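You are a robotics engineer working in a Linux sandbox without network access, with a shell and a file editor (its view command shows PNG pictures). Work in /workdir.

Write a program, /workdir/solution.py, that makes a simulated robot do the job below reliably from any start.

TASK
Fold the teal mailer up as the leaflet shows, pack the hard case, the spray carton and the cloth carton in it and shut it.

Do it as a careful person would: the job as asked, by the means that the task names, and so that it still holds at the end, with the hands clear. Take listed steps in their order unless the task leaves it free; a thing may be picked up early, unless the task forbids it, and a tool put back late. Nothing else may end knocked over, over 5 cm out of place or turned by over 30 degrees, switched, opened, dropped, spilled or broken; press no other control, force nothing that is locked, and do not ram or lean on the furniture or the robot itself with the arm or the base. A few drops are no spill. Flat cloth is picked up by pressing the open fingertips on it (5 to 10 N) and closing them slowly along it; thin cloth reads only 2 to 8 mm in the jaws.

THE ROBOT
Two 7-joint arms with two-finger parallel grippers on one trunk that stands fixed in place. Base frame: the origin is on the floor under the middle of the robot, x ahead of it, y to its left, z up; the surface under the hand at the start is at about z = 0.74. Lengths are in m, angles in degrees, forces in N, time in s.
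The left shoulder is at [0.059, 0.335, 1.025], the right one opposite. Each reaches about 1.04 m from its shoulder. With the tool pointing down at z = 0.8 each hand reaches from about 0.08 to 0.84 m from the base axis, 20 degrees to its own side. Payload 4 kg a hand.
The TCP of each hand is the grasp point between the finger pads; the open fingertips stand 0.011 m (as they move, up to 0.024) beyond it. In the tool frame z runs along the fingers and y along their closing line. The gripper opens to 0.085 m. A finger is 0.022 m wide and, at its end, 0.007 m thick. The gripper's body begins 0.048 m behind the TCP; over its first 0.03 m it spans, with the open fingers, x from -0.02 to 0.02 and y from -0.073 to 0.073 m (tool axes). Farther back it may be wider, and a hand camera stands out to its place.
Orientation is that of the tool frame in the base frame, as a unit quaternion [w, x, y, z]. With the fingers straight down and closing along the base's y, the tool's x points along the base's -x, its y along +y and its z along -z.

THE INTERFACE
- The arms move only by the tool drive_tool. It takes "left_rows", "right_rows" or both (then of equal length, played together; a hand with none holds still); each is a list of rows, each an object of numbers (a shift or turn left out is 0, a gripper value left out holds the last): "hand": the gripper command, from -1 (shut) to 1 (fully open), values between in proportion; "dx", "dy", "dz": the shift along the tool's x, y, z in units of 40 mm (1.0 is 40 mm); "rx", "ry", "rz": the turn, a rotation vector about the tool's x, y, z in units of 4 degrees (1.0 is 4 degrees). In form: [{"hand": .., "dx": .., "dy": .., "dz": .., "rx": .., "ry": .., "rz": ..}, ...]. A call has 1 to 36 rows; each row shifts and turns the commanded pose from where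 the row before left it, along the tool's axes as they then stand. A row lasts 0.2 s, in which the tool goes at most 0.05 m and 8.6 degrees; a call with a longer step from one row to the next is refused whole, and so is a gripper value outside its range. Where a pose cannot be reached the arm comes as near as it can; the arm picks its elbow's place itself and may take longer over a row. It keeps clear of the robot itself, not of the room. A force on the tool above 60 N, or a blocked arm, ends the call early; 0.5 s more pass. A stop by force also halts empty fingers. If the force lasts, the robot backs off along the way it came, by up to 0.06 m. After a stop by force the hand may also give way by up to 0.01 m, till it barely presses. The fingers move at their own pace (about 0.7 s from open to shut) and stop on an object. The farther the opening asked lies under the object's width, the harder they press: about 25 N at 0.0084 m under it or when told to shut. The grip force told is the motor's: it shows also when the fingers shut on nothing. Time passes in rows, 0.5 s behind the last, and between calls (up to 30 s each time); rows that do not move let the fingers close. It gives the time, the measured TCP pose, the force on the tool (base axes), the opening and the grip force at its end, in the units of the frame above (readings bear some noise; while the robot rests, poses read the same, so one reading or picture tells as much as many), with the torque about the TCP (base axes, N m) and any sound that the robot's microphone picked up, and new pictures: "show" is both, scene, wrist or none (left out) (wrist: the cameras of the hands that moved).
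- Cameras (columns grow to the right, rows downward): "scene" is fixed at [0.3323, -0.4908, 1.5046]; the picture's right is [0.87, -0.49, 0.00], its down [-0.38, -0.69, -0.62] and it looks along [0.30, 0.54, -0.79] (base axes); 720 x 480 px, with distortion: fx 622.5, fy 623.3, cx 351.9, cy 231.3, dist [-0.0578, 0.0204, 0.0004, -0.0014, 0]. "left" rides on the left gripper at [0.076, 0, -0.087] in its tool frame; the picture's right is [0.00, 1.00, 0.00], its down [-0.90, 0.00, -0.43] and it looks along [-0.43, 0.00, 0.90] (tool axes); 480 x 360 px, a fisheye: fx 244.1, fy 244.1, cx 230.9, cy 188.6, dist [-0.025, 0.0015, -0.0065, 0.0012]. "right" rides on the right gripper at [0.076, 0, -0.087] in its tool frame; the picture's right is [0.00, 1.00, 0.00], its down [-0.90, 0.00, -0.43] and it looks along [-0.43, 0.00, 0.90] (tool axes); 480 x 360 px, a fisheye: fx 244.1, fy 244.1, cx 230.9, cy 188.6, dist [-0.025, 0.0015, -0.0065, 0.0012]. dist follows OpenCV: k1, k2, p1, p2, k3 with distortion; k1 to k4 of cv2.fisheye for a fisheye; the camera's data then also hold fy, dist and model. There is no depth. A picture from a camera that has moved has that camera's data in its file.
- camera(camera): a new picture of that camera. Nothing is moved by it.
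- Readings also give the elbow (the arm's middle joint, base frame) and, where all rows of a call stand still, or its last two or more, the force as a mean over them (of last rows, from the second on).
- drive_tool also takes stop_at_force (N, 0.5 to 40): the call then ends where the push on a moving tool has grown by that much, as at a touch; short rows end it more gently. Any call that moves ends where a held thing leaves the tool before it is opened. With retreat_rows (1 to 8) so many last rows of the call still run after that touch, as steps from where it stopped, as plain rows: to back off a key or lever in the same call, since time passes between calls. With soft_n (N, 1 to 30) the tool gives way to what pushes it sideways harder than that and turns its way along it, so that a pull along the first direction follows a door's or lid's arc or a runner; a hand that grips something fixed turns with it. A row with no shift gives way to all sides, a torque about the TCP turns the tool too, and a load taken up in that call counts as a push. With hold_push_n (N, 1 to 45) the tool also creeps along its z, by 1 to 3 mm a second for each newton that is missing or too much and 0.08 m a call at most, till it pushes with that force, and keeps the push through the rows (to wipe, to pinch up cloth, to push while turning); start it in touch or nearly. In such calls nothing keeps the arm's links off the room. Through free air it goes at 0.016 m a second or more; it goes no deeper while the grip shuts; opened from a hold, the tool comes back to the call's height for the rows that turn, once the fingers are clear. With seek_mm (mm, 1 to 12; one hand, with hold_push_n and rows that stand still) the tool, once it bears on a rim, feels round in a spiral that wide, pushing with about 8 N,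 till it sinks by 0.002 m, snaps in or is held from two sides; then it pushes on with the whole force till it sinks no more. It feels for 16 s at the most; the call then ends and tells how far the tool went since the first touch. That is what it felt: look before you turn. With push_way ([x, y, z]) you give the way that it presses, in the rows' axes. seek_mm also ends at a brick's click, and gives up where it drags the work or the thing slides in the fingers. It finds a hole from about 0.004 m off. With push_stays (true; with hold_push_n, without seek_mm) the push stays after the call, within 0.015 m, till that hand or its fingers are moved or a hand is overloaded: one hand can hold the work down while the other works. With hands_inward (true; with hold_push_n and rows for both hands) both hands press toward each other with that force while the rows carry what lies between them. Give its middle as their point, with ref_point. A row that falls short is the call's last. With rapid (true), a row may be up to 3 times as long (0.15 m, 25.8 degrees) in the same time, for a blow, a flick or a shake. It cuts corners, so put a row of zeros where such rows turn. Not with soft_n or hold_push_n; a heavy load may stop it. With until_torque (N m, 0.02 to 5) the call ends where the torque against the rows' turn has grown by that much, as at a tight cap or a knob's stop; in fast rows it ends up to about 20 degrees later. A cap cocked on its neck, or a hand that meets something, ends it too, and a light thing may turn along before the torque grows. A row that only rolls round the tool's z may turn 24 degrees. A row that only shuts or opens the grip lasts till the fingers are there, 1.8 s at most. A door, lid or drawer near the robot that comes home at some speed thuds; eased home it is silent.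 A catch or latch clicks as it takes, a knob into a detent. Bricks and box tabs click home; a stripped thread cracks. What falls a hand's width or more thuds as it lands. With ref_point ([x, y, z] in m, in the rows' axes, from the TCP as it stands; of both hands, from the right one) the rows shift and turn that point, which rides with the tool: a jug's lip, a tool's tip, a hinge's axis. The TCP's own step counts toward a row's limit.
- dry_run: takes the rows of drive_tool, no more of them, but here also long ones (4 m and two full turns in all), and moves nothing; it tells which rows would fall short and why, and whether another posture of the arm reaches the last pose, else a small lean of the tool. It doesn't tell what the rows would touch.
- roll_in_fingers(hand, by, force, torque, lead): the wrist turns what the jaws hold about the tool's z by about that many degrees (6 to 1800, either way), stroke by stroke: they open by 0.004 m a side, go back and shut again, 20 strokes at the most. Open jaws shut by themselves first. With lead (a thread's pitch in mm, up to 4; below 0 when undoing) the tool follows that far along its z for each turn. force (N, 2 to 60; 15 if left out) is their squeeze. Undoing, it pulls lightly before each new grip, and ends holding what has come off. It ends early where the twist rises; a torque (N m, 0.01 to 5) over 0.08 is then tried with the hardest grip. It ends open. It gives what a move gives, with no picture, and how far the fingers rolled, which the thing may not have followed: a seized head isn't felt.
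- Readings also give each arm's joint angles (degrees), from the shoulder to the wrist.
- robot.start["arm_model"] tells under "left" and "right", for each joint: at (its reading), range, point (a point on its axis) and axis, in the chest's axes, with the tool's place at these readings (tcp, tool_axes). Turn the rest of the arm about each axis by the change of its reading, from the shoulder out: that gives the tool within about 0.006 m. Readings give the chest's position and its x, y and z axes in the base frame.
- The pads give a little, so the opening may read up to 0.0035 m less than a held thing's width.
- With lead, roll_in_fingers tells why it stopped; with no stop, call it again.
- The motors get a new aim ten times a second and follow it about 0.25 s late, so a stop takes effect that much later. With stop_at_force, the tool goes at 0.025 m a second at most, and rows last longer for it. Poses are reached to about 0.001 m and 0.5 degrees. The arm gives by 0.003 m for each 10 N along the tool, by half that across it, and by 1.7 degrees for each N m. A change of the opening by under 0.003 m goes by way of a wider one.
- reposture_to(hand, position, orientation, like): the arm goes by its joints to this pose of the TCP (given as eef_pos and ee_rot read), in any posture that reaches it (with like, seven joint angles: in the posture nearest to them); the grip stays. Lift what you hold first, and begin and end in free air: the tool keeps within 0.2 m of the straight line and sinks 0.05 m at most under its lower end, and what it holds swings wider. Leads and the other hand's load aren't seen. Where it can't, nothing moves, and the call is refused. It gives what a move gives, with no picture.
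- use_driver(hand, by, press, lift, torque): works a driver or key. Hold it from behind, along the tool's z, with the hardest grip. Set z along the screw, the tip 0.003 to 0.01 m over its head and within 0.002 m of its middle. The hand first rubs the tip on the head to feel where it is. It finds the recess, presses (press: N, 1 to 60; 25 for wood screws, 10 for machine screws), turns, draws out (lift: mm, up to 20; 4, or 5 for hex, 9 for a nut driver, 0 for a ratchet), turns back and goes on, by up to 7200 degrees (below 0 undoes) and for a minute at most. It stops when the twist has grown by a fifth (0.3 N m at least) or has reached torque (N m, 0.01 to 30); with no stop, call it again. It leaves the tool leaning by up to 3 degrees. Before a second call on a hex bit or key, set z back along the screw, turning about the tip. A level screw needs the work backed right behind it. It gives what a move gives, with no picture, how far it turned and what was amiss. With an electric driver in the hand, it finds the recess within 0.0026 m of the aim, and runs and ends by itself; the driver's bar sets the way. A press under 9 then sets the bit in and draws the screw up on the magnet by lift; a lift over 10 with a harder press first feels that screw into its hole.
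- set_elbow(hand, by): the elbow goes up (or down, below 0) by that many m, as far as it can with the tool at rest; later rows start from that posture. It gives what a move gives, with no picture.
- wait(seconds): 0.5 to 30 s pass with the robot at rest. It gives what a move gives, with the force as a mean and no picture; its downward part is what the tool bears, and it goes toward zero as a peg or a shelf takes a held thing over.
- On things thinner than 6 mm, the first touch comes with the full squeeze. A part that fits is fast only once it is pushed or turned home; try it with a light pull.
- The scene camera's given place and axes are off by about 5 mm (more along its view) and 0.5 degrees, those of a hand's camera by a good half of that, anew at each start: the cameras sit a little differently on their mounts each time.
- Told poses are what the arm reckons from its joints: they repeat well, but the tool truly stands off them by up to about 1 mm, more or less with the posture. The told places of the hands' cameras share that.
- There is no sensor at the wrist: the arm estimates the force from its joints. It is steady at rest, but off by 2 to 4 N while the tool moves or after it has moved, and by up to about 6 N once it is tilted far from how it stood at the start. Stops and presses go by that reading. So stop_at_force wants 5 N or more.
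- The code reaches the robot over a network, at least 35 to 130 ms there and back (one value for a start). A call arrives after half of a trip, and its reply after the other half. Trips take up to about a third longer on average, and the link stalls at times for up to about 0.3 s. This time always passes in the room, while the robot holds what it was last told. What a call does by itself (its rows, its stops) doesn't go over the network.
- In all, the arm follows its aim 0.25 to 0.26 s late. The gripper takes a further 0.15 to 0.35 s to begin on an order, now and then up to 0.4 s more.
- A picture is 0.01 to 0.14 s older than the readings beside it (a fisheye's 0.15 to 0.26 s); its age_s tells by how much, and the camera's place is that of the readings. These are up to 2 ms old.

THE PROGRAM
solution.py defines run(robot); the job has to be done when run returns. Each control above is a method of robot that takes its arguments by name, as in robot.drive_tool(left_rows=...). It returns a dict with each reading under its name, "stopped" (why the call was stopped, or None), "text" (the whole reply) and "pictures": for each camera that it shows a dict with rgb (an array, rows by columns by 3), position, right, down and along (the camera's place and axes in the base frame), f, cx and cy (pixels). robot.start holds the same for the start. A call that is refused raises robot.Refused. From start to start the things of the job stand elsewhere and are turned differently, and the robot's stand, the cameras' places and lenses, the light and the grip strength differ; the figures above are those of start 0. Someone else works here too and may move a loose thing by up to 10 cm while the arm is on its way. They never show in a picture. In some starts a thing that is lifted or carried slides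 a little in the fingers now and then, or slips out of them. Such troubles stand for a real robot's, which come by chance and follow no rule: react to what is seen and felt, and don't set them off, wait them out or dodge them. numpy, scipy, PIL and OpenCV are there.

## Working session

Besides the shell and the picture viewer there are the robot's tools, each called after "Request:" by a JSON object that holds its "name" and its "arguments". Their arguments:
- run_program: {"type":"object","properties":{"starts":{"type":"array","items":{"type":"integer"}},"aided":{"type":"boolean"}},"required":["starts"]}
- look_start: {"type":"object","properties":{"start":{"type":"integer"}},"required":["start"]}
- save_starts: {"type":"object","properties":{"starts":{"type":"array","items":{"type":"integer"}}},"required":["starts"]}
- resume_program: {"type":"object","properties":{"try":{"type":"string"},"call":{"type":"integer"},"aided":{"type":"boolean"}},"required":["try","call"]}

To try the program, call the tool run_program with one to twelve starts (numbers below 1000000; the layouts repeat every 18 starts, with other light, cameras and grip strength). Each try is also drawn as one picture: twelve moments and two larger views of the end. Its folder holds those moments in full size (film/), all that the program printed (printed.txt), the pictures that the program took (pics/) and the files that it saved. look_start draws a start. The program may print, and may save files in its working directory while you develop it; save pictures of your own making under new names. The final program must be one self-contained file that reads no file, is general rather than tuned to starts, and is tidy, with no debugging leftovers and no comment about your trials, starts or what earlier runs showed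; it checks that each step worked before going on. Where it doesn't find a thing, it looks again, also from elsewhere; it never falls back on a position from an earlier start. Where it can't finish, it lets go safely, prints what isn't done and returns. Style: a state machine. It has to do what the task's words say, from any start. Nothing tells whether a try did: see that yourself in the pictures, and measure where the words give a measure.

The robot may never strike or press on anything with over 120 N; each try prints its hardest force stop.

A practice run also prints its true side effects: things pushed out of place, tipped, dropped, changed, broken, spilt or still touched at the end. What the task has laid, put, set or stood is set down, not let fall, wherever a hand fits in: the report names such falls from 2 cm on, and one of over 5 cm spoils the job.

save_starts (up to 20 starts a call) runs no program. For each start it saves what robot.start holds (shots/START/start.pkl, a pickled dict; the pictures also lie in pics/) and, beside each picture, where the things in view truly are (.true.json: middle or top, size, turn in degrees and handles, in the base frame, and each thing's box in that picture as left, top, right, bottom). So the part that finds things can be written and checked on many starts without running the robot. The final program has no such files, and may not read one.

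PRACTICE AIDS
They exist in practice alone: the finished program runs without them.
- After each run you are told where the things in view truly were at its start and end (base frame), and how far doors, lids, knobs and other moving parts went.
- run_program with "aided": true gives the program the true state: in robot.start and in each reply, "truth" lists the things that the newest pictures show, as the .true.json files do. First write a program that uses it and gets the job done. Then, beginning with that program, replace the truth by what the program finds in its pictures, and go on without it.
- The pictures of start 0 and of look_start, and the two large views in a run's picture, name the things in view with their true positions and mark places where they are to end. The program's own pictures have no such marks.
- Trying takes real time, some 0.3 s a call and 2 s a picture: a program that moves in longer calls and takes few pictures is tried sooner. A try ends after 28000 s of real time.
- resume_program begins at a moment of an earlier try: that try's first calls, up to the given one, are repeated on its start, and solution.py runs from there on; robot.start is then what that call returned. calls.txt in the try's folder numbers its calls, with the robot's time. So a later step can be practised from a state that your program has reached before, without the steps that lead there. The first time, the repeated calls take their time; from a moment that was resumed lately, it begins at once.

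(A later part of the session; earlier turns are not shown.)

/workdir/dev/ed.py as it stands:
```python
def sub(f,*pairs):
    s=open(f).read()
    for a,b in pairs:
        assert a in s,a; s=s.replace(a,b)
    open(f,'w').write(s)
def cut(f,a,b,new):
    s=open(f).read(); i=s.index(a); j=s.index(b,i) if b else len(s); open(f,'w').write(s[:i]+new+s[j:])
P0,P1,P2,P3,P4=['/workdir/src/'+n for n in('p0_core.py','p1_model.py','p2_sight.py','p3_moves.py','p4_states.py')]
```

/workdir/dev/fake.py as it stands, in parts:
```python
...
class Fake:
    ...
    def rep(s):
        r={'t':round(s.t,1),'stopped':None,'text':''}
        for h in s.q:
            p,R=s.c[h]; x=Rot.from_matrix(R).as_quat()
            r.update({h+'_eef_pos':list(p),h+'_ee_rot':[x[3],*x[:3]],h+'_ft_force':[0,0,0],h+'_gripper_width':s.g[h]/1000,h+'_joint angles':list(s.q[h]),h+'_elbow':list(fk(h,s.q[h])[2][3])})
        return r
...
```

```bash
          "shutting the lid": (Job.shut, 4)}


def let_go(job):
    """Sets down what is carried, where it was picked up, and takes both hands up and clear."""
    arms = job.arms
    if arms.carrying:
        hand, origin = arms.carrying
        try:
            arms.go(hand, Aim(gap=origin.gap), PAUSE)
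            if arms.measured(hand).gap > origin.gap + 3:
                job.put(hand, origin, 85)
                job.release_item(hand)
        finally:
            arms.carrying = None
    job.holder = None
    arms.move({hand: [Aim(gap=min(85.0, arms.measured(hand).gap + 15)), *job.lift_off(hand, 30), raised(arms.aim[hand])._replace(gap=None)]
               for hand in HANDS})


def run(robot):
    job, states, attempts, upset = Job(robot), list(STATES), Counter(), False
    job, states = dev(robot, states)  #D
    while states:
        step, limit = STATES[states[0]]
        attempts[states[0]] += 1
        try:
            if upset or attempts[states[0]] > limit:
                let_go(job)
            if attempts[states[0]] > limit:
                break
            if upset and job.shape["back wall"] > 10:
                job.look(sought={"back wall": (0, 120), "front wall": (0, 95)}, lost=True)
            upset = False
            print("== t%.0f" % job.arms.reply["t"], states[0])  #D
            if step(job, attempts[states[0]] - 1):
                states.pop(0)
        except (Setback, robot.Refused) as trouble:
            print("Trouble while %s: %s" % (states[0], trouble))
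            job.note("trouble", "scene")  #D
            upset = True
            if attempts[states[0]] > limit + 1:
                break
    print("Not done: " + "; ".join(states) if states else "The mailer is folded, packed and shut.")
''')
P3='src/p3_moves.py'
sub(P3,('''        self.note("side done", hand)  #D
''','''        return arms.heard.count("click") > clicks
'''),("till its tabs drop in their slots.","till its tabs drop in. Tells whether they clicked."))
E
cat > dev/harness.py <<'E'


import pickle, zlib
SHORT = lambda n: ''.join(w[0] for w in n.split()).upper()
class Dev(Job):
    truth = {}; last = {}; fresh = {}; n = 0; ns = 0
    def take(s, r):
        T = {t['name'].replace('teal mailer ', ''): t for t in r.get('truth') or []}
        s.truth.update(T); s.fresh.update(T)
    def tshape(s, T):
        o = {n: t['now'] for n, t in T.items() if 'now' in t and n in PANELS}; m = T.get('teal mailer')
        if m: o.update(x=1000 * m['centre'][0], y=1000 * m['centre'][1], yaw=s.shape.get('yaw', -90) + wrap(m['yaw'] - s.shape.get('yaw', -90), 180), tilt=m['tilt'])
        return o
    def news(s, t):
        o = ['%s%.0f' % (SHORT(n) if n in PANELS else n, v) for n, v in t.items() if abs(s.last.get(n, 0) - v) >= 1.5 and not s.last.update({n: v})]
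        snd = [l[:40] for l in s.arms.heard.split('\n') if 'heard' in l]; o += snd[s.ns:]; s.ns = len(snd)
        return ' '.join(o)
    def snap(s, aims):
        v = Job.snap(s, aims); s.fresh = {}; s.take(s.arms.reply); s.raw = s.arms.reply; return v
    def dump(s, **k):
        s.n += 1; open('look%02d.pkz' % s.n, 'wb').write(zlib.compress(pickle.dumps(dict(reply=dict(s.raw), prior=s.shape, mounts=s.mounts, truth=s.truth, fresh=list(s.fresh), room=(s.edge, s.middle), holder=s.holder, **k))))
    def compare(s, shape, q, doubts, ranges):
        t = s.tshape(s.fresh); s.dump(doubts=doubts, ranges=ranges)
        if not t:
            print('look%d t%.0f q%.2f' % (s.n, s.arms.reply['t'], q), s.news(shape)); return shape, q
        e = {n: shape[n] - v for n, v in t.items() if n in shape}
        print('look%d t%.0f q%.2f' % (s.n, s.arms.reply['t'], q), s.news(t), '| err', ' '.join('%s%+.*f' % (SHORT(n) if n in PANELS else n, n in POSE, v) for n, v in e.items() if abs(v) > (3.5 if n in PANELS and n != 'back wall' else 1.2)))
        bad = {n: t[n] for n, v in e.items() if abs(v) > (10 if n in PANELS else 4)} if HELP else {}
        return {**shape, **bad}, 1.0 if HELP else q
    def tell(s, name, *more):
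        t = s.fresh.get(name); p = s.items[name]; s.dump(item=name)
        print(' ', name, 's%.2f' % find_item.score, *[m if m is None else m.round(1) for m in more or [p]], *(['err', np.round([*(p[:2] - 1000 * np.array(t['centre'][:2])), wrap(p[2] - t['yaw'], 180)], 1), 'tilt%d' % t['tilt'] * (t['tilt'] > 2)] if t else []))
    def note(s, tag, *cams):
        a = s.arms; A = turn(EZ, -90); o = ''; s.fresh = {}
        for h in HANDS:
            e = (a.measured(h).p - a.aim[h].p) @ A
            if h == s.holder and np.linalg.norm(e[:2]) < 3 and 3 < e[2] < 9: continue
            if np.linalg.norm(e) > 2.5 or abs(a.measured(h).gap - a.aim[h].gap) > 1: o += ' %s e%s g%.1f' % (h[0].upper(), e.round(0).astype(int).tolist(), a.measured(h).gap)
        for c in cams[:2 if 'truth' in a.robot.start else 0]: s.take(a.robot.camera(camera=c))
        o = (o + ' ' + s.news(s.tshape(s.fresh))).replace(', ', ',')
        if o.strip(): print('  ' + tag + o)
def dev(robot, states):
    j = getattr(robot, 'job', Dev)(robot)
    if RESUME:
        j.edge, j.middle, j.holder, j.mounts, j.shape, j.items = RESUME; j.mounts = {h: np.array(m) for h, m in j.mounts.items()}; j.arms.wall = j.middle + 459
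        j.room = np.minimum(np.linalg.norm(GRID[..., :2] - (j.edge + 278, j.middle - 385), axis=-1) - 50, np.linalg.norm(GRID[..., :2] - (j.edge + 223, j.middle - 530), axis=-1) - 80)
        if j.holder: a = j.arms; a.aim[j.holder] = a.aim[j.holder]._replace(p=a.aim[j.holder].p - 5 * EZ, gap=0.0)
    for code in EXTRA: exec(code, globals(), {'j': j})
    return j, states[FIRST:LAST]
E
cat > build.py <<'E'
"""build.py [final] [help] [first=N] [last=N] [resume=runs/X/lookNN.pkz] [x=code] -> solution.py"""
import sys,glob,pickle,zlib
src=''.join(open(f).read() for f in sorted(glob.glob('/workdir/src/p*.py')))
o=dict((a.split('=',1)+[1])[:2] for a in sys.argv[1:])
if 'final' in o:
    src=''.join(l for l in src.splitlines(True) if not l.rstrip().endswith('#D')).replace("cost, posture = self.plan(hand, aim, *later)","_, posture = self.plan(hand, aim, *later)")
else:
    R=None
    if 'resume' in o:
        d=pickle.loads(zlib.decompress(open(o['resume'],'rb').read())); T=d['truth']; sh={k:float(v) for k,v in d['prior'].items()}
        sh.update({n:t['now'] for n,t in T.items() if 'now' in t and n in sh})
        R=(*map(float,d['room']),d['holder'],{h:m.tolist() for h,m in d['mounts'].items()},sh,{n:(1000*t['centre'][0],1000*t['centre'][1],t['yaw']) for n,t in T.items() if n.endswith(('case','carton'))})
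    src+=open('/workdir/dev/harness.py').read()+'HELP=%r;FIRST=%d;LAST=%d;RESUME=%r;EXTRA=%r\n'%('help' in o,int(o.get('first',0)),int(o.get('last',99)),R,[o['x']] if 'x' in o else [])
open(o.get('out','/workdir/solution.py'),'w').write(src)
E
cat > dev/dry.py <<'E'
"""dry.py starts... : offline kinematic check of the whole state machine (build first)"""
import sys,json,io,contextlib,re; sys.path[:0]=['/workdir','/workdir/dev']
import solution as S, fake, numpy as np
ROOMS={0:(300,0),1:(250,0),2:(300,0),3:(350,50),4:(300,0),5:(400,0),6:(400,0),7:(300,0),8:(300,0),9:(350,100),10:(250,0),11:(350,50),12:(400,0),13:(300,0),14:(350,50),15:(400,0),16:(300,0),17:(350,50)}
LID=[162,0,4,39,143,-19,16,-22,175,-69,0,27,4,29,12,-2,-127,162]
class J(S.Job):
    def note(s,*a): pass
    tell=note
    def compare(s,a,b,*c): return a,b
    def snap(s,aims): s.arms.move({h:[a,S.PAUSE] for h,a in aims.items()}); return [0]
    def map_room(s,v): G=S.GRID; s.room=S.distance_to((np.hypot(G[...,0]-E-278,G[...,1]-Y+345)<53)|(G[...,0]>E+150)&(G[...,1]<Y-418)|(G[...,1]>Y+455)|(G[...,0]>E+420)&(G[...,1]<Y-270))
    def raise_back(s): S.Job.raise_back(s); s.shape['back wall']=42
    def set_back(s): S.Job.set_back(s); s.shape['back wall']=88
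    def raise_side(s,h): S.Job.raise_side(s,h); s.shape[h+' outer wall']=42
    def pick(s,h,n,place,*a):
        r=S.Job.pick(s,h,n,place,*a); I[n]=np.array(place); s.inbox.add(n) if s.shape['lid'] else print('park',n,np.round(place)); return r
    def packed(s,n): return np.array([0,30,0] if n==S.CASE else [*S.ITEMS[n].place[:2],0]) if n in s.inbox else None
S.fit=lambda v,sh,*a,**k:(dict(sh),1.); S.search=lambda v,sh,r:sh
S.find_edge=lambda v,x,y,ax:(E,Y+479)[ax]; S.find_item=lambda v,n,*a,**k:I[n]
S.find_blank=lambda v:{k:JJ.shape.get(k,p) for k,p in zip(S.POSE,P)}
def mk(r):
    global JJ; JJ=J(r); JJ.inbox=set(); return JJ
for st in map(int,[a for a in sys.argv[1:] if a.isdigit()]):
    T={t['name']:t for c in('scene','left','right') for t in json.load(open(f'/workdir/shots/{st}/pics/000_{c}.true.json'))['things']}
    E,Y=ROOMS[st]
    if 'worn wheel' in T: c=T['worn wheel']['centre']; E,Y=round(1000*c[0]-278),round(1000*c[1]+345)
    I={n:np.array([1000*T[n]['centre'][0],1000*T[n]['centre'][1],T[n]['yaw']]) if n in T else np.array([E+200,Y+(380 if n==S.CASE else -200),20]) for n in S.ITEMS}
    P=[*(1000*np.array(T['teal mailer']['centre'][:2])),S.wrap(LID[st]-90)]
    r=fake.Fake(st,500+Y,quiet='v' not in sys.argv); r.room=(E,Y); r.job=mk; b=io.StringIO()
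    with contextlib.redirect_stdout(b): S.run(r)
    if 'v' in sys.argv: print(b.getvalue()); continue
    W={}
    for l in b.getvalue().split('\n'):
        m=re.match(r'\s*\d+ t\s*[\d.]+ (\w+).*(\{.*\})',l)
        if m:
            for k,v in eval(m.group(2)).items():
                if v<(3 if 'j' in k else 12) and not (k=='wall' and m.group(1).startswith('snap') and int(l.split()[0])<4): W[m.group(1)+':'+k]=min(v,W.get(m.group(1)+':'+k,99))
        elif l.startswith(('Trouble','Not')) or l.startswith('repose') and int(l.split()[2])>300 or l.startswith('park') and 'p' in sys.argv: W[l[:70]]=''
    print(st,E,Y,'t%.0f'%r.t,' '.join('%s %s;'%kv for kv in W.items()))
E
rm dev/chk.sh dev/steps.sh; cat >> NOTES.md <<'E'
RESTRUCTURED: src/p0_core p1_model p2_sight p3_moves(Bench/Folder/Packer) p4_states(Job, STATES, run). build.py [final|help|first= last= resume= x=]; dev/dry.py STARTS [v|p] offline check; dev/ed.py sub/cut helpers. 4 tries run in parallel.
E
python3 build.py help && time python3 dev/dry.py 1 9 5 8 p
```

```text
1 250 0 t132 Trouble while laying the blank straight: the cloth carton is not in th ; Not done: laying the blank straight; creasing the back wall; raising t ;
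9 350 100 t143 Trouble while laying the blank straight: the cloth carton is not in th ; Not done: laying the blank straight; creasing the back wall; raising t ;
5 400 0 t123 Trouble while laying the blank straight: the cloth carton is not in th ; Not done: laying the blank straight; creasing the back wall; raising t ;
8 300 0 t126 Trouble while laying the blank straight: the spray carton is not in th ; Not done: laying the blank straight; creasing the back wall; raising t ;
real	0m8.771s
user	0m8.747s
sys	0m0.111s
```

```bash
cd /workdir && python3 - <<'E'
import sys; sys.path.insert(0,'dev')
from ed import *
sub('dev/fake.py',("h+'_gripper_width':s.g[h]/1000","h+'_gripper_width':(s.g[h]+8 if round(s.g[h],2) in(43,19,57) else max(3,s.g[h]))/1000"))
E
(python3 dev/dry.py 0 1 2 3 4 5 6 7 8 p > /tmp/a.txt 2>&1 & python3 dev/dry.py 9 10 11 12 13 14 15 16 17 p > /tmp/b.txt 2>&1; wait); cat /tmp/a.txt /tmp/b.txt | sed 's/ carton//g; s/  */ /g; s/park //g; s/\. / /g' | cut -c1-420
```

```text
0 300 0 t719 hard case [520 390 90.] ; put:wall 9; release_item:wall 10; pick:wall 10; snap:wall 10; cloth [ 440 -320 0.] ; spray [ 340 -345 90.] ; raise_back:hh 10; raise_front:aa 8; repose right 1965 False latch ; latch:rj4 -2; latch:rj1 -38; snap:rmast -15; repose right 2000 True latch ; square_back:rj5 -33; snap_from:rj5 -30; snap:rj5 -20; repose right 2016 True latch ; latch:rj5 -19; Not done: locking the right 
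1 250 0 t664 cloth [ 415 -320 0.] ; spray [ 345 -345 90.] ; release_front:rj4 0; repose right 1965 False grip_front ; grip_front:rj4 0; repose right 1965 False latch ; latch:rj4 -2; latch:rj1 -38; snap:rmast -15; repose right 2000 True latch ; square_back:rj5 -33; snap_from:rj5 -30; snap:rj5 -20; repose right 2016 True latch ; latch:rj5 -19; Not done: locking the right side; locking the left side; folding the l ;
2 300 0 t668 spray [ 365 -345 90.] ; cloth [ 645 -215 0.] ; raise_front:rj1 -9; repose right 1965 False latch ; latch:rj4 -2; latch:rj1 -38; snap:rmast -15; repose right 2000 True latch ; square_back:rj5 -33; snap_from:rj5 -30; snap:rj5 -20; repose right 2016 True latch ; latch:rj5 -19; Not done: locking the right side; locking the left side; folding the l ;
3 350 50 t631 cloth [ 440 -270 0.] ; spray [ 630 -180 90.] ; raise_back:lj7 2; snap:wall 7; repose right 1965 False latch ; latch:rj4 1; snap_from:hh 10; Not done: locking the right side; locking the left side; folding the l ;
4 300 0 t681 spray [ 635 -245 90.] ; repose right 1965 False latch ; latch:rj4 -2; latch:rj1 -38; snap:rmast -15; repose right 2000 True latch ; square_back:rj5 -33; snap_from:rj5 -30; snap:rj5 -20; repose right 2016 True latch ; latch:rj5 -19; Not done: locking the right side; locking the left side; folding the l ;
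5 400 0 t646 cloth [ 645 -230 0.] ; spray [ 445 -345 90.] ; repose right 1965 False latch ; latch:rj4 -2; latch:rj1 -38; snap:rmast -15; repose right 2000 True latch ; square_back:rj5 -33; snap_from:rj5 -30; snap:rj5 -20; repose right 2016 True latch ; latch:rj5 -19; Not done: locking the right side; locking the left side; folding the l ;
6 400 0 t636 spray [ 460 -345 90.] ; raise_back:hh 9; repose right 1965 False latch ; latch:rj4 -2; latch:rj1 -38; snap:rmast -15; repose right 2000 True latch ; square_back:rj5 -33; snap_from:rj5 -30; snap:rj5 -20; repose right 2016 True latch ; latch:rj5 -19; Not done: locking the right side; locking the left side; folding the l ;
7 300 0 t666 spray [ 365 -345 90.] ; cloth [ 655 -180 0.] ; raise_front:rj1 -9; repose right 1965 False latch ; latch:rj4 -2; latch:rj1 -38; snap:rmast -15; repose right 2000 True latch ; square_back:rj5 -33; snap_from:rj5 -30; snap:rj5 -20; repose right 2016 True latch ; latch:rj5 -19; Not done: locking the right side; locking the left side; folding the l ;
8 300 0 t716 spray [ 365 -345 90.] ; cloth [ 400 -320 0.] ; slide:wall 8; snap:wall 8; snap_from:wall 7; raise_back:hh 9; raise_front:aa 8; repose right 1965 False latch ; latch:rj4 -2; latch:rj1 -38; snap:rmast -15; repose right 2000 True latch ; square_back:rj5 -33; snap_from:rj5 -30; snap:rj5 -20; repose right 2016 True latch ; latch:rj5 -19; Not done: locking the right side; locking the left side; folding the l ;
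9 350 100 t686 cloth [ 485 -260 0.] ; spray [ 390 -245 90.] ; raise_back:hh 4; snap_from:hh 1; snap_from:aa -9; Not done: locking the right side; locking the left side; folding the l ;
10 250 0 t674 spray [ 385 -345 90.] ; cloth [ 345 -395 0.] ; release_front:rj4 0; repose right 1965 False grip_front ; grip_front:rj4 0; repose right 1965 False latch ; latch:rj4 -2; latch:rj1 -38; snap:rmast -15; repose right 2000 True latch ; square_back:rj5 -33; snap_from:rj5 -30; snap:rj5 -20; repose right 2016 True latch ; latch:rj5 -19; Not done: locking the right side; locking the left side; folding the l ;
11 350 50 t599 spray [ 445 -295 90.] ; repose right 1965 False latch ; latch:rj4 1; snap_from:hh 10; Not done: locking the right side; locking the left side; folding the l ;
12 400 0 t646 cloth [ 465 -360 0.] ; repose right 1965 False latch ; latch:rj4 -2; latch:rj1 -38; snap:rmast -15; repose right 2000 True latch ; square_back:rj5 -33; snap_from:rj5 -30; snap:rj5 -20; repose right 2016 True latch ; latch:rj5 -19; Not done: locking the right side; locking the left side; folding the l ;
13 300 0 t690 spray [ 380 -345 90.] ; hard case [475 370 90.] ; cloth [ 350 -375 0.] ; raise_front:aa 8; repose right 1965 False latch ; latch:rj4 -2; latch:rj1 -38; snap:rmast -15; repose right 2000 True latch ; square_back:rj5 -33; snap_from:rj5 -30; snap:rj5 -20; repose right 2016 True latch ; latch:rj5 -19; Not done: locking the right side; locking the left side; folding the l ;
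14 350 50 t624 spray [ 420 -295 90.] ; cloth [ 645 -135 0.] ; repose right 1965 False latch ; latch:rj4 1; snap_from:hh 10; Not done: locking the right side; locking the left side; folding the l ;
15 400 0 t630 spray [ 445 -345 90.] ; raise_back:hh 9; repose right 1965 False latch ; latch:rj4 -2; latch:rj1 -38; snap:rmast -15; repose right 2000 True latch ; square_back:rj5 -33; snap_from:rj5 -30; snap:rj5 -20; repose right 2016 True latch ; latch:rj5 -19; Not done: locking the right side; locking the left side; folding the l ;
16 300 0 t741 hard case [570 395 90.] ; spray [ 385 -345 90.] ; cloth [ 440 -320 0.] ; snap_from:aa -16; snap_from:rj4 -70; raise_front:aa 9; repose right 1965 False latch ; latch:rj4 -2; latch:rj1 -38; snap:rmast -15; repose right 2000 True latch ; square_back:rj5 -33; snap_from:rj5 -30; snap:rj5 -20; repose right 2016 True latch ; latch:rj5 -19; Not done: locking the right side; locking the left side; folding the l
17 350 50 t692 cloth [ 440 -270 0.] ; hard case [480 420 90.] ; spray [ 380 -305 90.] ; repose right 1965 False latch ; latch:rj4 1; snap_from:hh 10; Not done: locking the right side; locking the left side; folding the l ;
```

```bash
cd /workdir && wc -l src/*.py dev/*.py && cat src/p0_core.py
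```

```text
   298 src/p0_core.py
    99 src/p1_model.py
   202 src/p2_sight.py
   567 src/p3_moves.py
   228 src/p4_states.py
    87 dev/base0.py
    39 dev/dry.py
    25 dev/e1.py
    28 dev/e2.py
    26 dev/e3.py
    21 dev/e4.py
     8 dev/ed.py
    77 dev/fake.py
    49 dev/harness.py
    11 dev/jl.py
    17 dev/kin.py
     9 dev/mont.py
   422 dev/old_p3_job.py
    14 dev/ov.py
    16 dev/pinv.py
    22 dev/tv.py
    16 dev/tv2.py
    18 dev/tv3.py
    26 dev/vis.py
     9 dev/x.py
  2334 total
"""Folds the teal mailer, packs the three things in it and shuts it.

Lengths are in mm and angles in degrees. The mailer's own frame has its origin on the table under the
middle of the floor panel: u runs to the right, v toward the lid and w up.
"""
import re
from collections import Counter, namedtuple
from functools import partial

import cv2
import numpy as np
from scipy import ndimage
from scipy.spatial.transform import Rotation

HANDS = ("left", "right")
SIDE = {"left": -1, "right": 1}
OTHER = {"left": "right", "right": "left"}
EX, EY, EZ = np.eye(3)
TABLE = 740.0
FAST, BRISK, SLOW, CREEP = 45.0, 25.0, 12.0, 5.0  # mm a row


class Setback(Exception):
    """A step did not go as it should."""


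# ---------------------------------------------------------------- geometry

def unit(v):
    v = np.asarray(v, float)
    return v / np.linalg.norm(v, axis=-1, keepdims=True)


def sin(a):
    return np.sin(np.radians(a))


def cos(a):
    return np.cos(np.radians(a))


def bearing(v):
    return float(np.degrees(np.arctan2(v[1], v[0])))


def wrap(a, period=360.0):
    return (a + period / 2) % period - period / 2


def turn(axis, angle):
    return Rotation.from_rotvec(unit(axis) * np.radians(angle)).as_matrix()


def span(a, b, step):
    """Values from a (left out) to b, at most a step apart."""
    return np.linspace(a, b, int(np.ceil(abs(b - a) / step - 1e-9)) + 1)[1:]


def attitude(camera, lean=0.0, toward=0.0):
    """Tool axes: fingers down, the camera at one bearing, then the wrist leant toward another."""
    down = turn(EZ, camera) @ np.diag([1.0, -1.0, -1.0])
    return turn([-sin(toward), cos(toward), 0], lean) @ down


def fingertip(gap):
    """How far the fingertips stand beyond the TCP at this opening."""
    return np.sqrt(57.15 ** 2 - (gap / 2 - 5.5) ** 2) - 32.9


Aim = namedtuple("Aim", "p R gap pace", defaults=(None, None, None, FAST))
PAUSE = Aim()


def spin(R, to):
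    return np.degrees(Rotation.from_matrix(R.T @ to).as_rotvec())


def between(aim, end, share):
    part = Rotation.from_rotvec(share * np.radians(spin(aim.R, end.R))).as_matrix()
    return end._replace(p=aim.p + share * (end.p - aim.p), R=aim.R @ part)


def offset(aim, by, pace=FAST):
    return aim._replace(p=aim.p + by, pace=pace)


def raised(aim):
    """The aim, lifted if need be to clear all that stands on the table."""
    return aim._replace(p=np.maximum(aim.p, [-np.inf, -np.inf, TABLE + 270]), pace=FAST)


class Frame:
    """A frame on the table; with mirror = -1 its u axis and all aims in it are mirrored."""

    def __init__(self, x, y, yaw, mirror=1):
        self.origin = np.array([x, y, TABLE])
        self.axes = turn(EZ, yaw) @ np.diag([mirror, 1.0, 1.0])
        self.mirror = mirror

    def point(self, uvw):
        return self.origin + np.asarray(uvw, float) @ self.axes.T

    def local(self, point):
        return (np.asarray(point, float) - self.origin) @ self.axes

    def aim(self, uvw, R, gap=0.0, pace=FAST, at=(0.0, 0.0)):
        """The aim that puts the point `at` (tool x, y) of the fingertips' plane on uvw."""
        tcp = np.asarray(uvw, float) - R @ [at[0], at[1], fingertip(gap)]
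        return Aim(self.point(tcp), self.axes @ R @ np.diag([1.0, self.mirror, 1.0]), gap, pace)


# ---------------------------------------------------------------- arms

LIMBS = (420.7, 314.4, 309.5)
JOINT_COMFORT = np.array([160, 120, 160, 141, 160, 102, 160])


def shoulder(hand):
    return np.array([60.0, -330.0 * SIDE[hand], 1025.0])


def skeleton(hand, joints):
    """Shoulder, elbow, wrist and TCP, the tool's axes and the joints' axes. Rolls count anticlockwise."""
    points, axes, link = [shoulder(hand)], [], np.eye(3)
    for i, (s, c) in enumerate(zip(sin(joints), cos(joints))):
        axes.append(link[:, 2 - i % 2])
        link = link @ ([[c, 0, s], [0, 1, 0], [-s, 0, c]] if i % 2 else [[c, -s, 0], [s, c, 0], [0, 0, 1]])
        if i % 2:
            points.append(points[-1] + LIMBS[i // 2] * link[:, 2])
    return np.array(points), link * [-1, -1, 1], np.array(axes)


def joints_for(hand, aim, swivel):
    """Joint angles that reach the aim, with the elbow swung from upright by swivel."""
    reach = aim.p - LIMBS[2] * aim.R[:, 2] - shoulder(hand)
    length, along = np.linalg.norm(reach), unit(reach)
    c = np.clip((LIMBS[0] ** 2 + length ** 2 - LIMBS[1] ** 2) / (2 * LIMBS[0] * length), -1, 0.999)
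    upper = along * c + np.sqrt(1 - c * c) * turn(along, swivel) @ unit(EZ - along * along[2])
    angles, link = [], np.eye(3)
    for limb in (upper, unit(reach - LIMBS[0] * upper), aim.R[:, 2]):
        limb = link.T @ limb
        angles += [bearing(limb), np.degrees(np.arccos(np.clip(limb[2], -1, 1)))]
        link = link @ turn(EZ, angles[-2]) @ turn(EY, angles[-1])
    return np.array(angles + [bearing(-link.T @ aim.R[:, 0])])


def strain(hand, joints, points, room):
    """High near a joint's limit, with the wrist straight, or with the elbow low, near the wall or the trunk."""
    x, y, z = points[1] * [1, -SIDE[hand], 1]
    return (8 * np.maximum(np.abs(joints) - JOINT_COMFORT, 0).sum()
            + 6 * max(0, 20 - np.hypot(joints[5], (abs(joints[4]) - 90) / 2)) + max(0, abs(joints[4]) - 100)
            + 0.1 * (1450 - z) + 0.4 * max(0, y - 350) + 2 * max(0, 130 - y)
            + 4 * max(0, 180 - np.hypot(x + 80, y)) + 20 * max(0, points[1, 1] + 100 - room))


def awkwardness(hand, joints, aims, room, enough=np.inf):
    """The worst strain as the arm follows the aims from these joint angles."""
    worst = 0.0
    for aim in (aim for aim in aims if aim.R is not None):
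        if not 255 < np.linalg.norm(aim.p - LIMBS[2] * aim.R[:, 2] - shoulder(hand)) < 730:
            worst = max(worst, 2000)
        for _ in range(40):
            points, R, axes = skeleton(hand, joints)
            worst = max(worst, strain(hand, joints, points, room))
            if worst > enough:
                return worst
            error = np.r_[(aim.p - points[3]) / 1000, cv2.Rodrigues(aim.R @ R.T)[0].ravel()]
            size = max(np.linalg.norm(error[:3]) / 0.025, np.linalg.norm(error[3:]) / 0.1)
            if size < 0.3:
                break
            jacobian = np.c_[np.cross(axes, points[3] - points[[0, 0, 1, 1, 2, 2, 2]]) / 1000, axes].T
            step = jacobian.T @ np.linalg.solve(jacobian @ jacobian.T + 1e-5 * np.eye(6), error / max(1, size))
            joints = joints + np.degrees(step)
    return worst


def detour(hand, joints, goal, room):
    """The strain, and the tool's swing, on the way from one posture to another."""
    way = np.linspace(joints, goal, 9)
    points = np.array([skeleton(hand, q)[0] for q in way])
    swing = np.linalg.norm(points[:, 3] - np.linspace(points[0, 3], points[-1, 3], 9), axis=1).max()
    return max(strain(hand, q, p, room) for q, p in zip(way[2:], points[2:])), 0.3 * max(0, swing - 100)


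class Arms:
    """Turns lists of aims into rows and keeps track of the commanded poses."""

    def __init__(self, robot):
        self.robot = robot
        self.reply = robot.start
        self.heard = ""
        self.carrying = None
        self.wall = 500.0
        self.aim = {hand: self.measured(hand) for hand in HANDS}

    def measured(self, hand):
        w, *xyz = self.reply[hand + "_ee_rot"]
        return Aim(1000 * np.array(self.reply[hand + "_eef_pos"]), Rotation.from_quat([*xyz, w]).as_matrix(),
                   1000 * self.reply[hand + "_gripper_width"])

    def force(self, hand):
        return np.array(self.reply[hand + "_ft_force"], float)

    def shifted(self, hand, by, gap=None, pace=FAST):
        return Aim(self.aim[hand].p + by, None, gap, pace)

    def steps(self, paths):
        """Cuts the paths, whose aims are reached together, into one set of aims for each row."""
        steps, now = [], {hand: self.aim[hand] for hand in paths}
        for i in range(max(map(len, paths.values()))):
            ends = {hand: Aim(*(old if new is None else new for old, new in zip(now[hand], path[i])))
                    if i < len(path) else now[hand] for hand, path in paths.items()}
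            count = int(np.ceil(max(max(np.linalg.norm(end.p - now[hand].p) / end.pace, 1,
                                        np.linalg.norm(spin(now[hand].R, end.R)) / 8.4)
                                    for hand, end in ends.items()) - 1e-6))
            steps += [{hand: between(now[hand], end, (k + 1) / count) for hand, end in ends.items()}
                      for k in range(count)]
            now = ends
        return steps

    def rows(self, hand, aims):
        rows = []
        for last, aim in zip([self.aim[hand]] + aims, aims):
            values = np.r_[(aim.p - last.p) @ last.R / 40, spin(last.R, aim.R) / 4]
            rows.append(dict(zip(("dx", "dy", "dz", "rx", "ry", "rz"), values.round(7).tolist())))
            if aim.gap != last.gap:
                rows[-1]["hand"] = float(np.clip(aim.gap / 42.5 - 1, -1, 1))
        return rows

    def move(self, paths, **options):
        """Drives the hands through their aims. Returns False if an asked-for touch ended the move."""
        steps = self.steps(paths)
        while steps:
            batch, before = steps[:36], dict(self.aim)
            self.reply = self.robot.drive_tool(
                **{hand + "_rows": self.rows(hand, [step[hand] for step in batch]) for hand in batch[0]}, **options)
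            self.heard += self.reply["text"]
            stop = self.reply["stopped"]
            if not stop:
                self.aim.update(batch[-1])
                steps = steps[36:]
                continue
            self.aim = {hand: self.measured(hand)._replace(**{} if hand in paths else {"gap": before[hand].gap})
                        for hand in HANDS}
            row = re.search(r"row (\d+)", stop)
            if "left the tool" in stop and row and not self.carrying:
                # Springy card that gives way between the fingers reads like a thing that has left them.
                rest = [{**before, **step} for step in steps[int(row.group(1)) - 1:]]
                steps = self.steps({hand: [step[hand] for step in rest] for hand in HANDS})
            elif "stop_at_force" in options and "left the tool" not in stop:
                return False
            else:
                raise Setback(stop)
        for hand in paths:
            miss = np.linalg.norm(self.measured(hand).p - self.aim[hand].p)
            if miss > 5 + np.linalg.norm(self.force(hand)):
                self.aim[hand] = self.measured(hand)._replace(gap=self.aim[hand].gap)
                raise Setback("the %s hand fell short by %.0f mm" % (hand, miss))
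        return True

    def go(self, hand, *aims, **options):
        return self.move({hand: aims}, **options)

    def wait(self, seconds):
        self.reply = self.robot.wait(seconds=seconds)
        self.heard += self.reply["text"]

    def plan(self, hand, aim, *later):
        """The strain of following these aims, and the joint angles to change to first, if that lessens it."""
        signs = np.array([SIDE[hand], 1, -SIDE[hand], 1, -SIDE[hand], 1, -SIDE[hand]])
        joints = signs * self.reply[hand + "_joint angles"]
        least, best = awkwardness(hand, joints, (aim, *later), self.wall, 5000) - 35, None
        for swivel in sorted(range(-64, 65, 8), key=abs) if least > 10 else ():
            posture = joints_for(hand, raised(aim), swivel)
            cost, swing = detour(hand, joints, posture, self.wall)
            cost = swing + max(cost, awkwardness(hand, posture, (aim, *later), self.wall, least - swing))
            if cost < least:
                least, best = cost, (signs * posture).tolist()
        return least, best

    def repose(self, hand, aim, *later):
        """Goes to the aim through free air. If the later aims want another posture, it changes to it high up."""
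        cost, posture = self.plan(hand, aim, *later)
        if cost > 100: import sys; print("repose", hand, round(cost), bool(posture), sys._getframe(1).f_code.co_name)  #D
        if posture:
            self.go(hand, raised(self.aim[hand]))
            *xyz, w = Rotation.from_matrix(aim.R).as_quat().tolist()
            try:
                self.reply = self.robot.reposture_to(hand=hand, position=(raised(aim).p / 1000).tolist(),
                                                     orientation=[w, *xyz], like=posture)
            except self.robot.Refused:
                print("REFUSED")  #D
                self.go(hand, raised(aim))
            if self.reply["stopped"]:
                self.aim = {hand: self.measured(hand) for hand in HANDS}
                raise Setback(self.reply["stopped"])
            self.aim[hand] = raised(aim)._replace(gap=self.aim[hand].gap)
        self.go(hand, aim)
```

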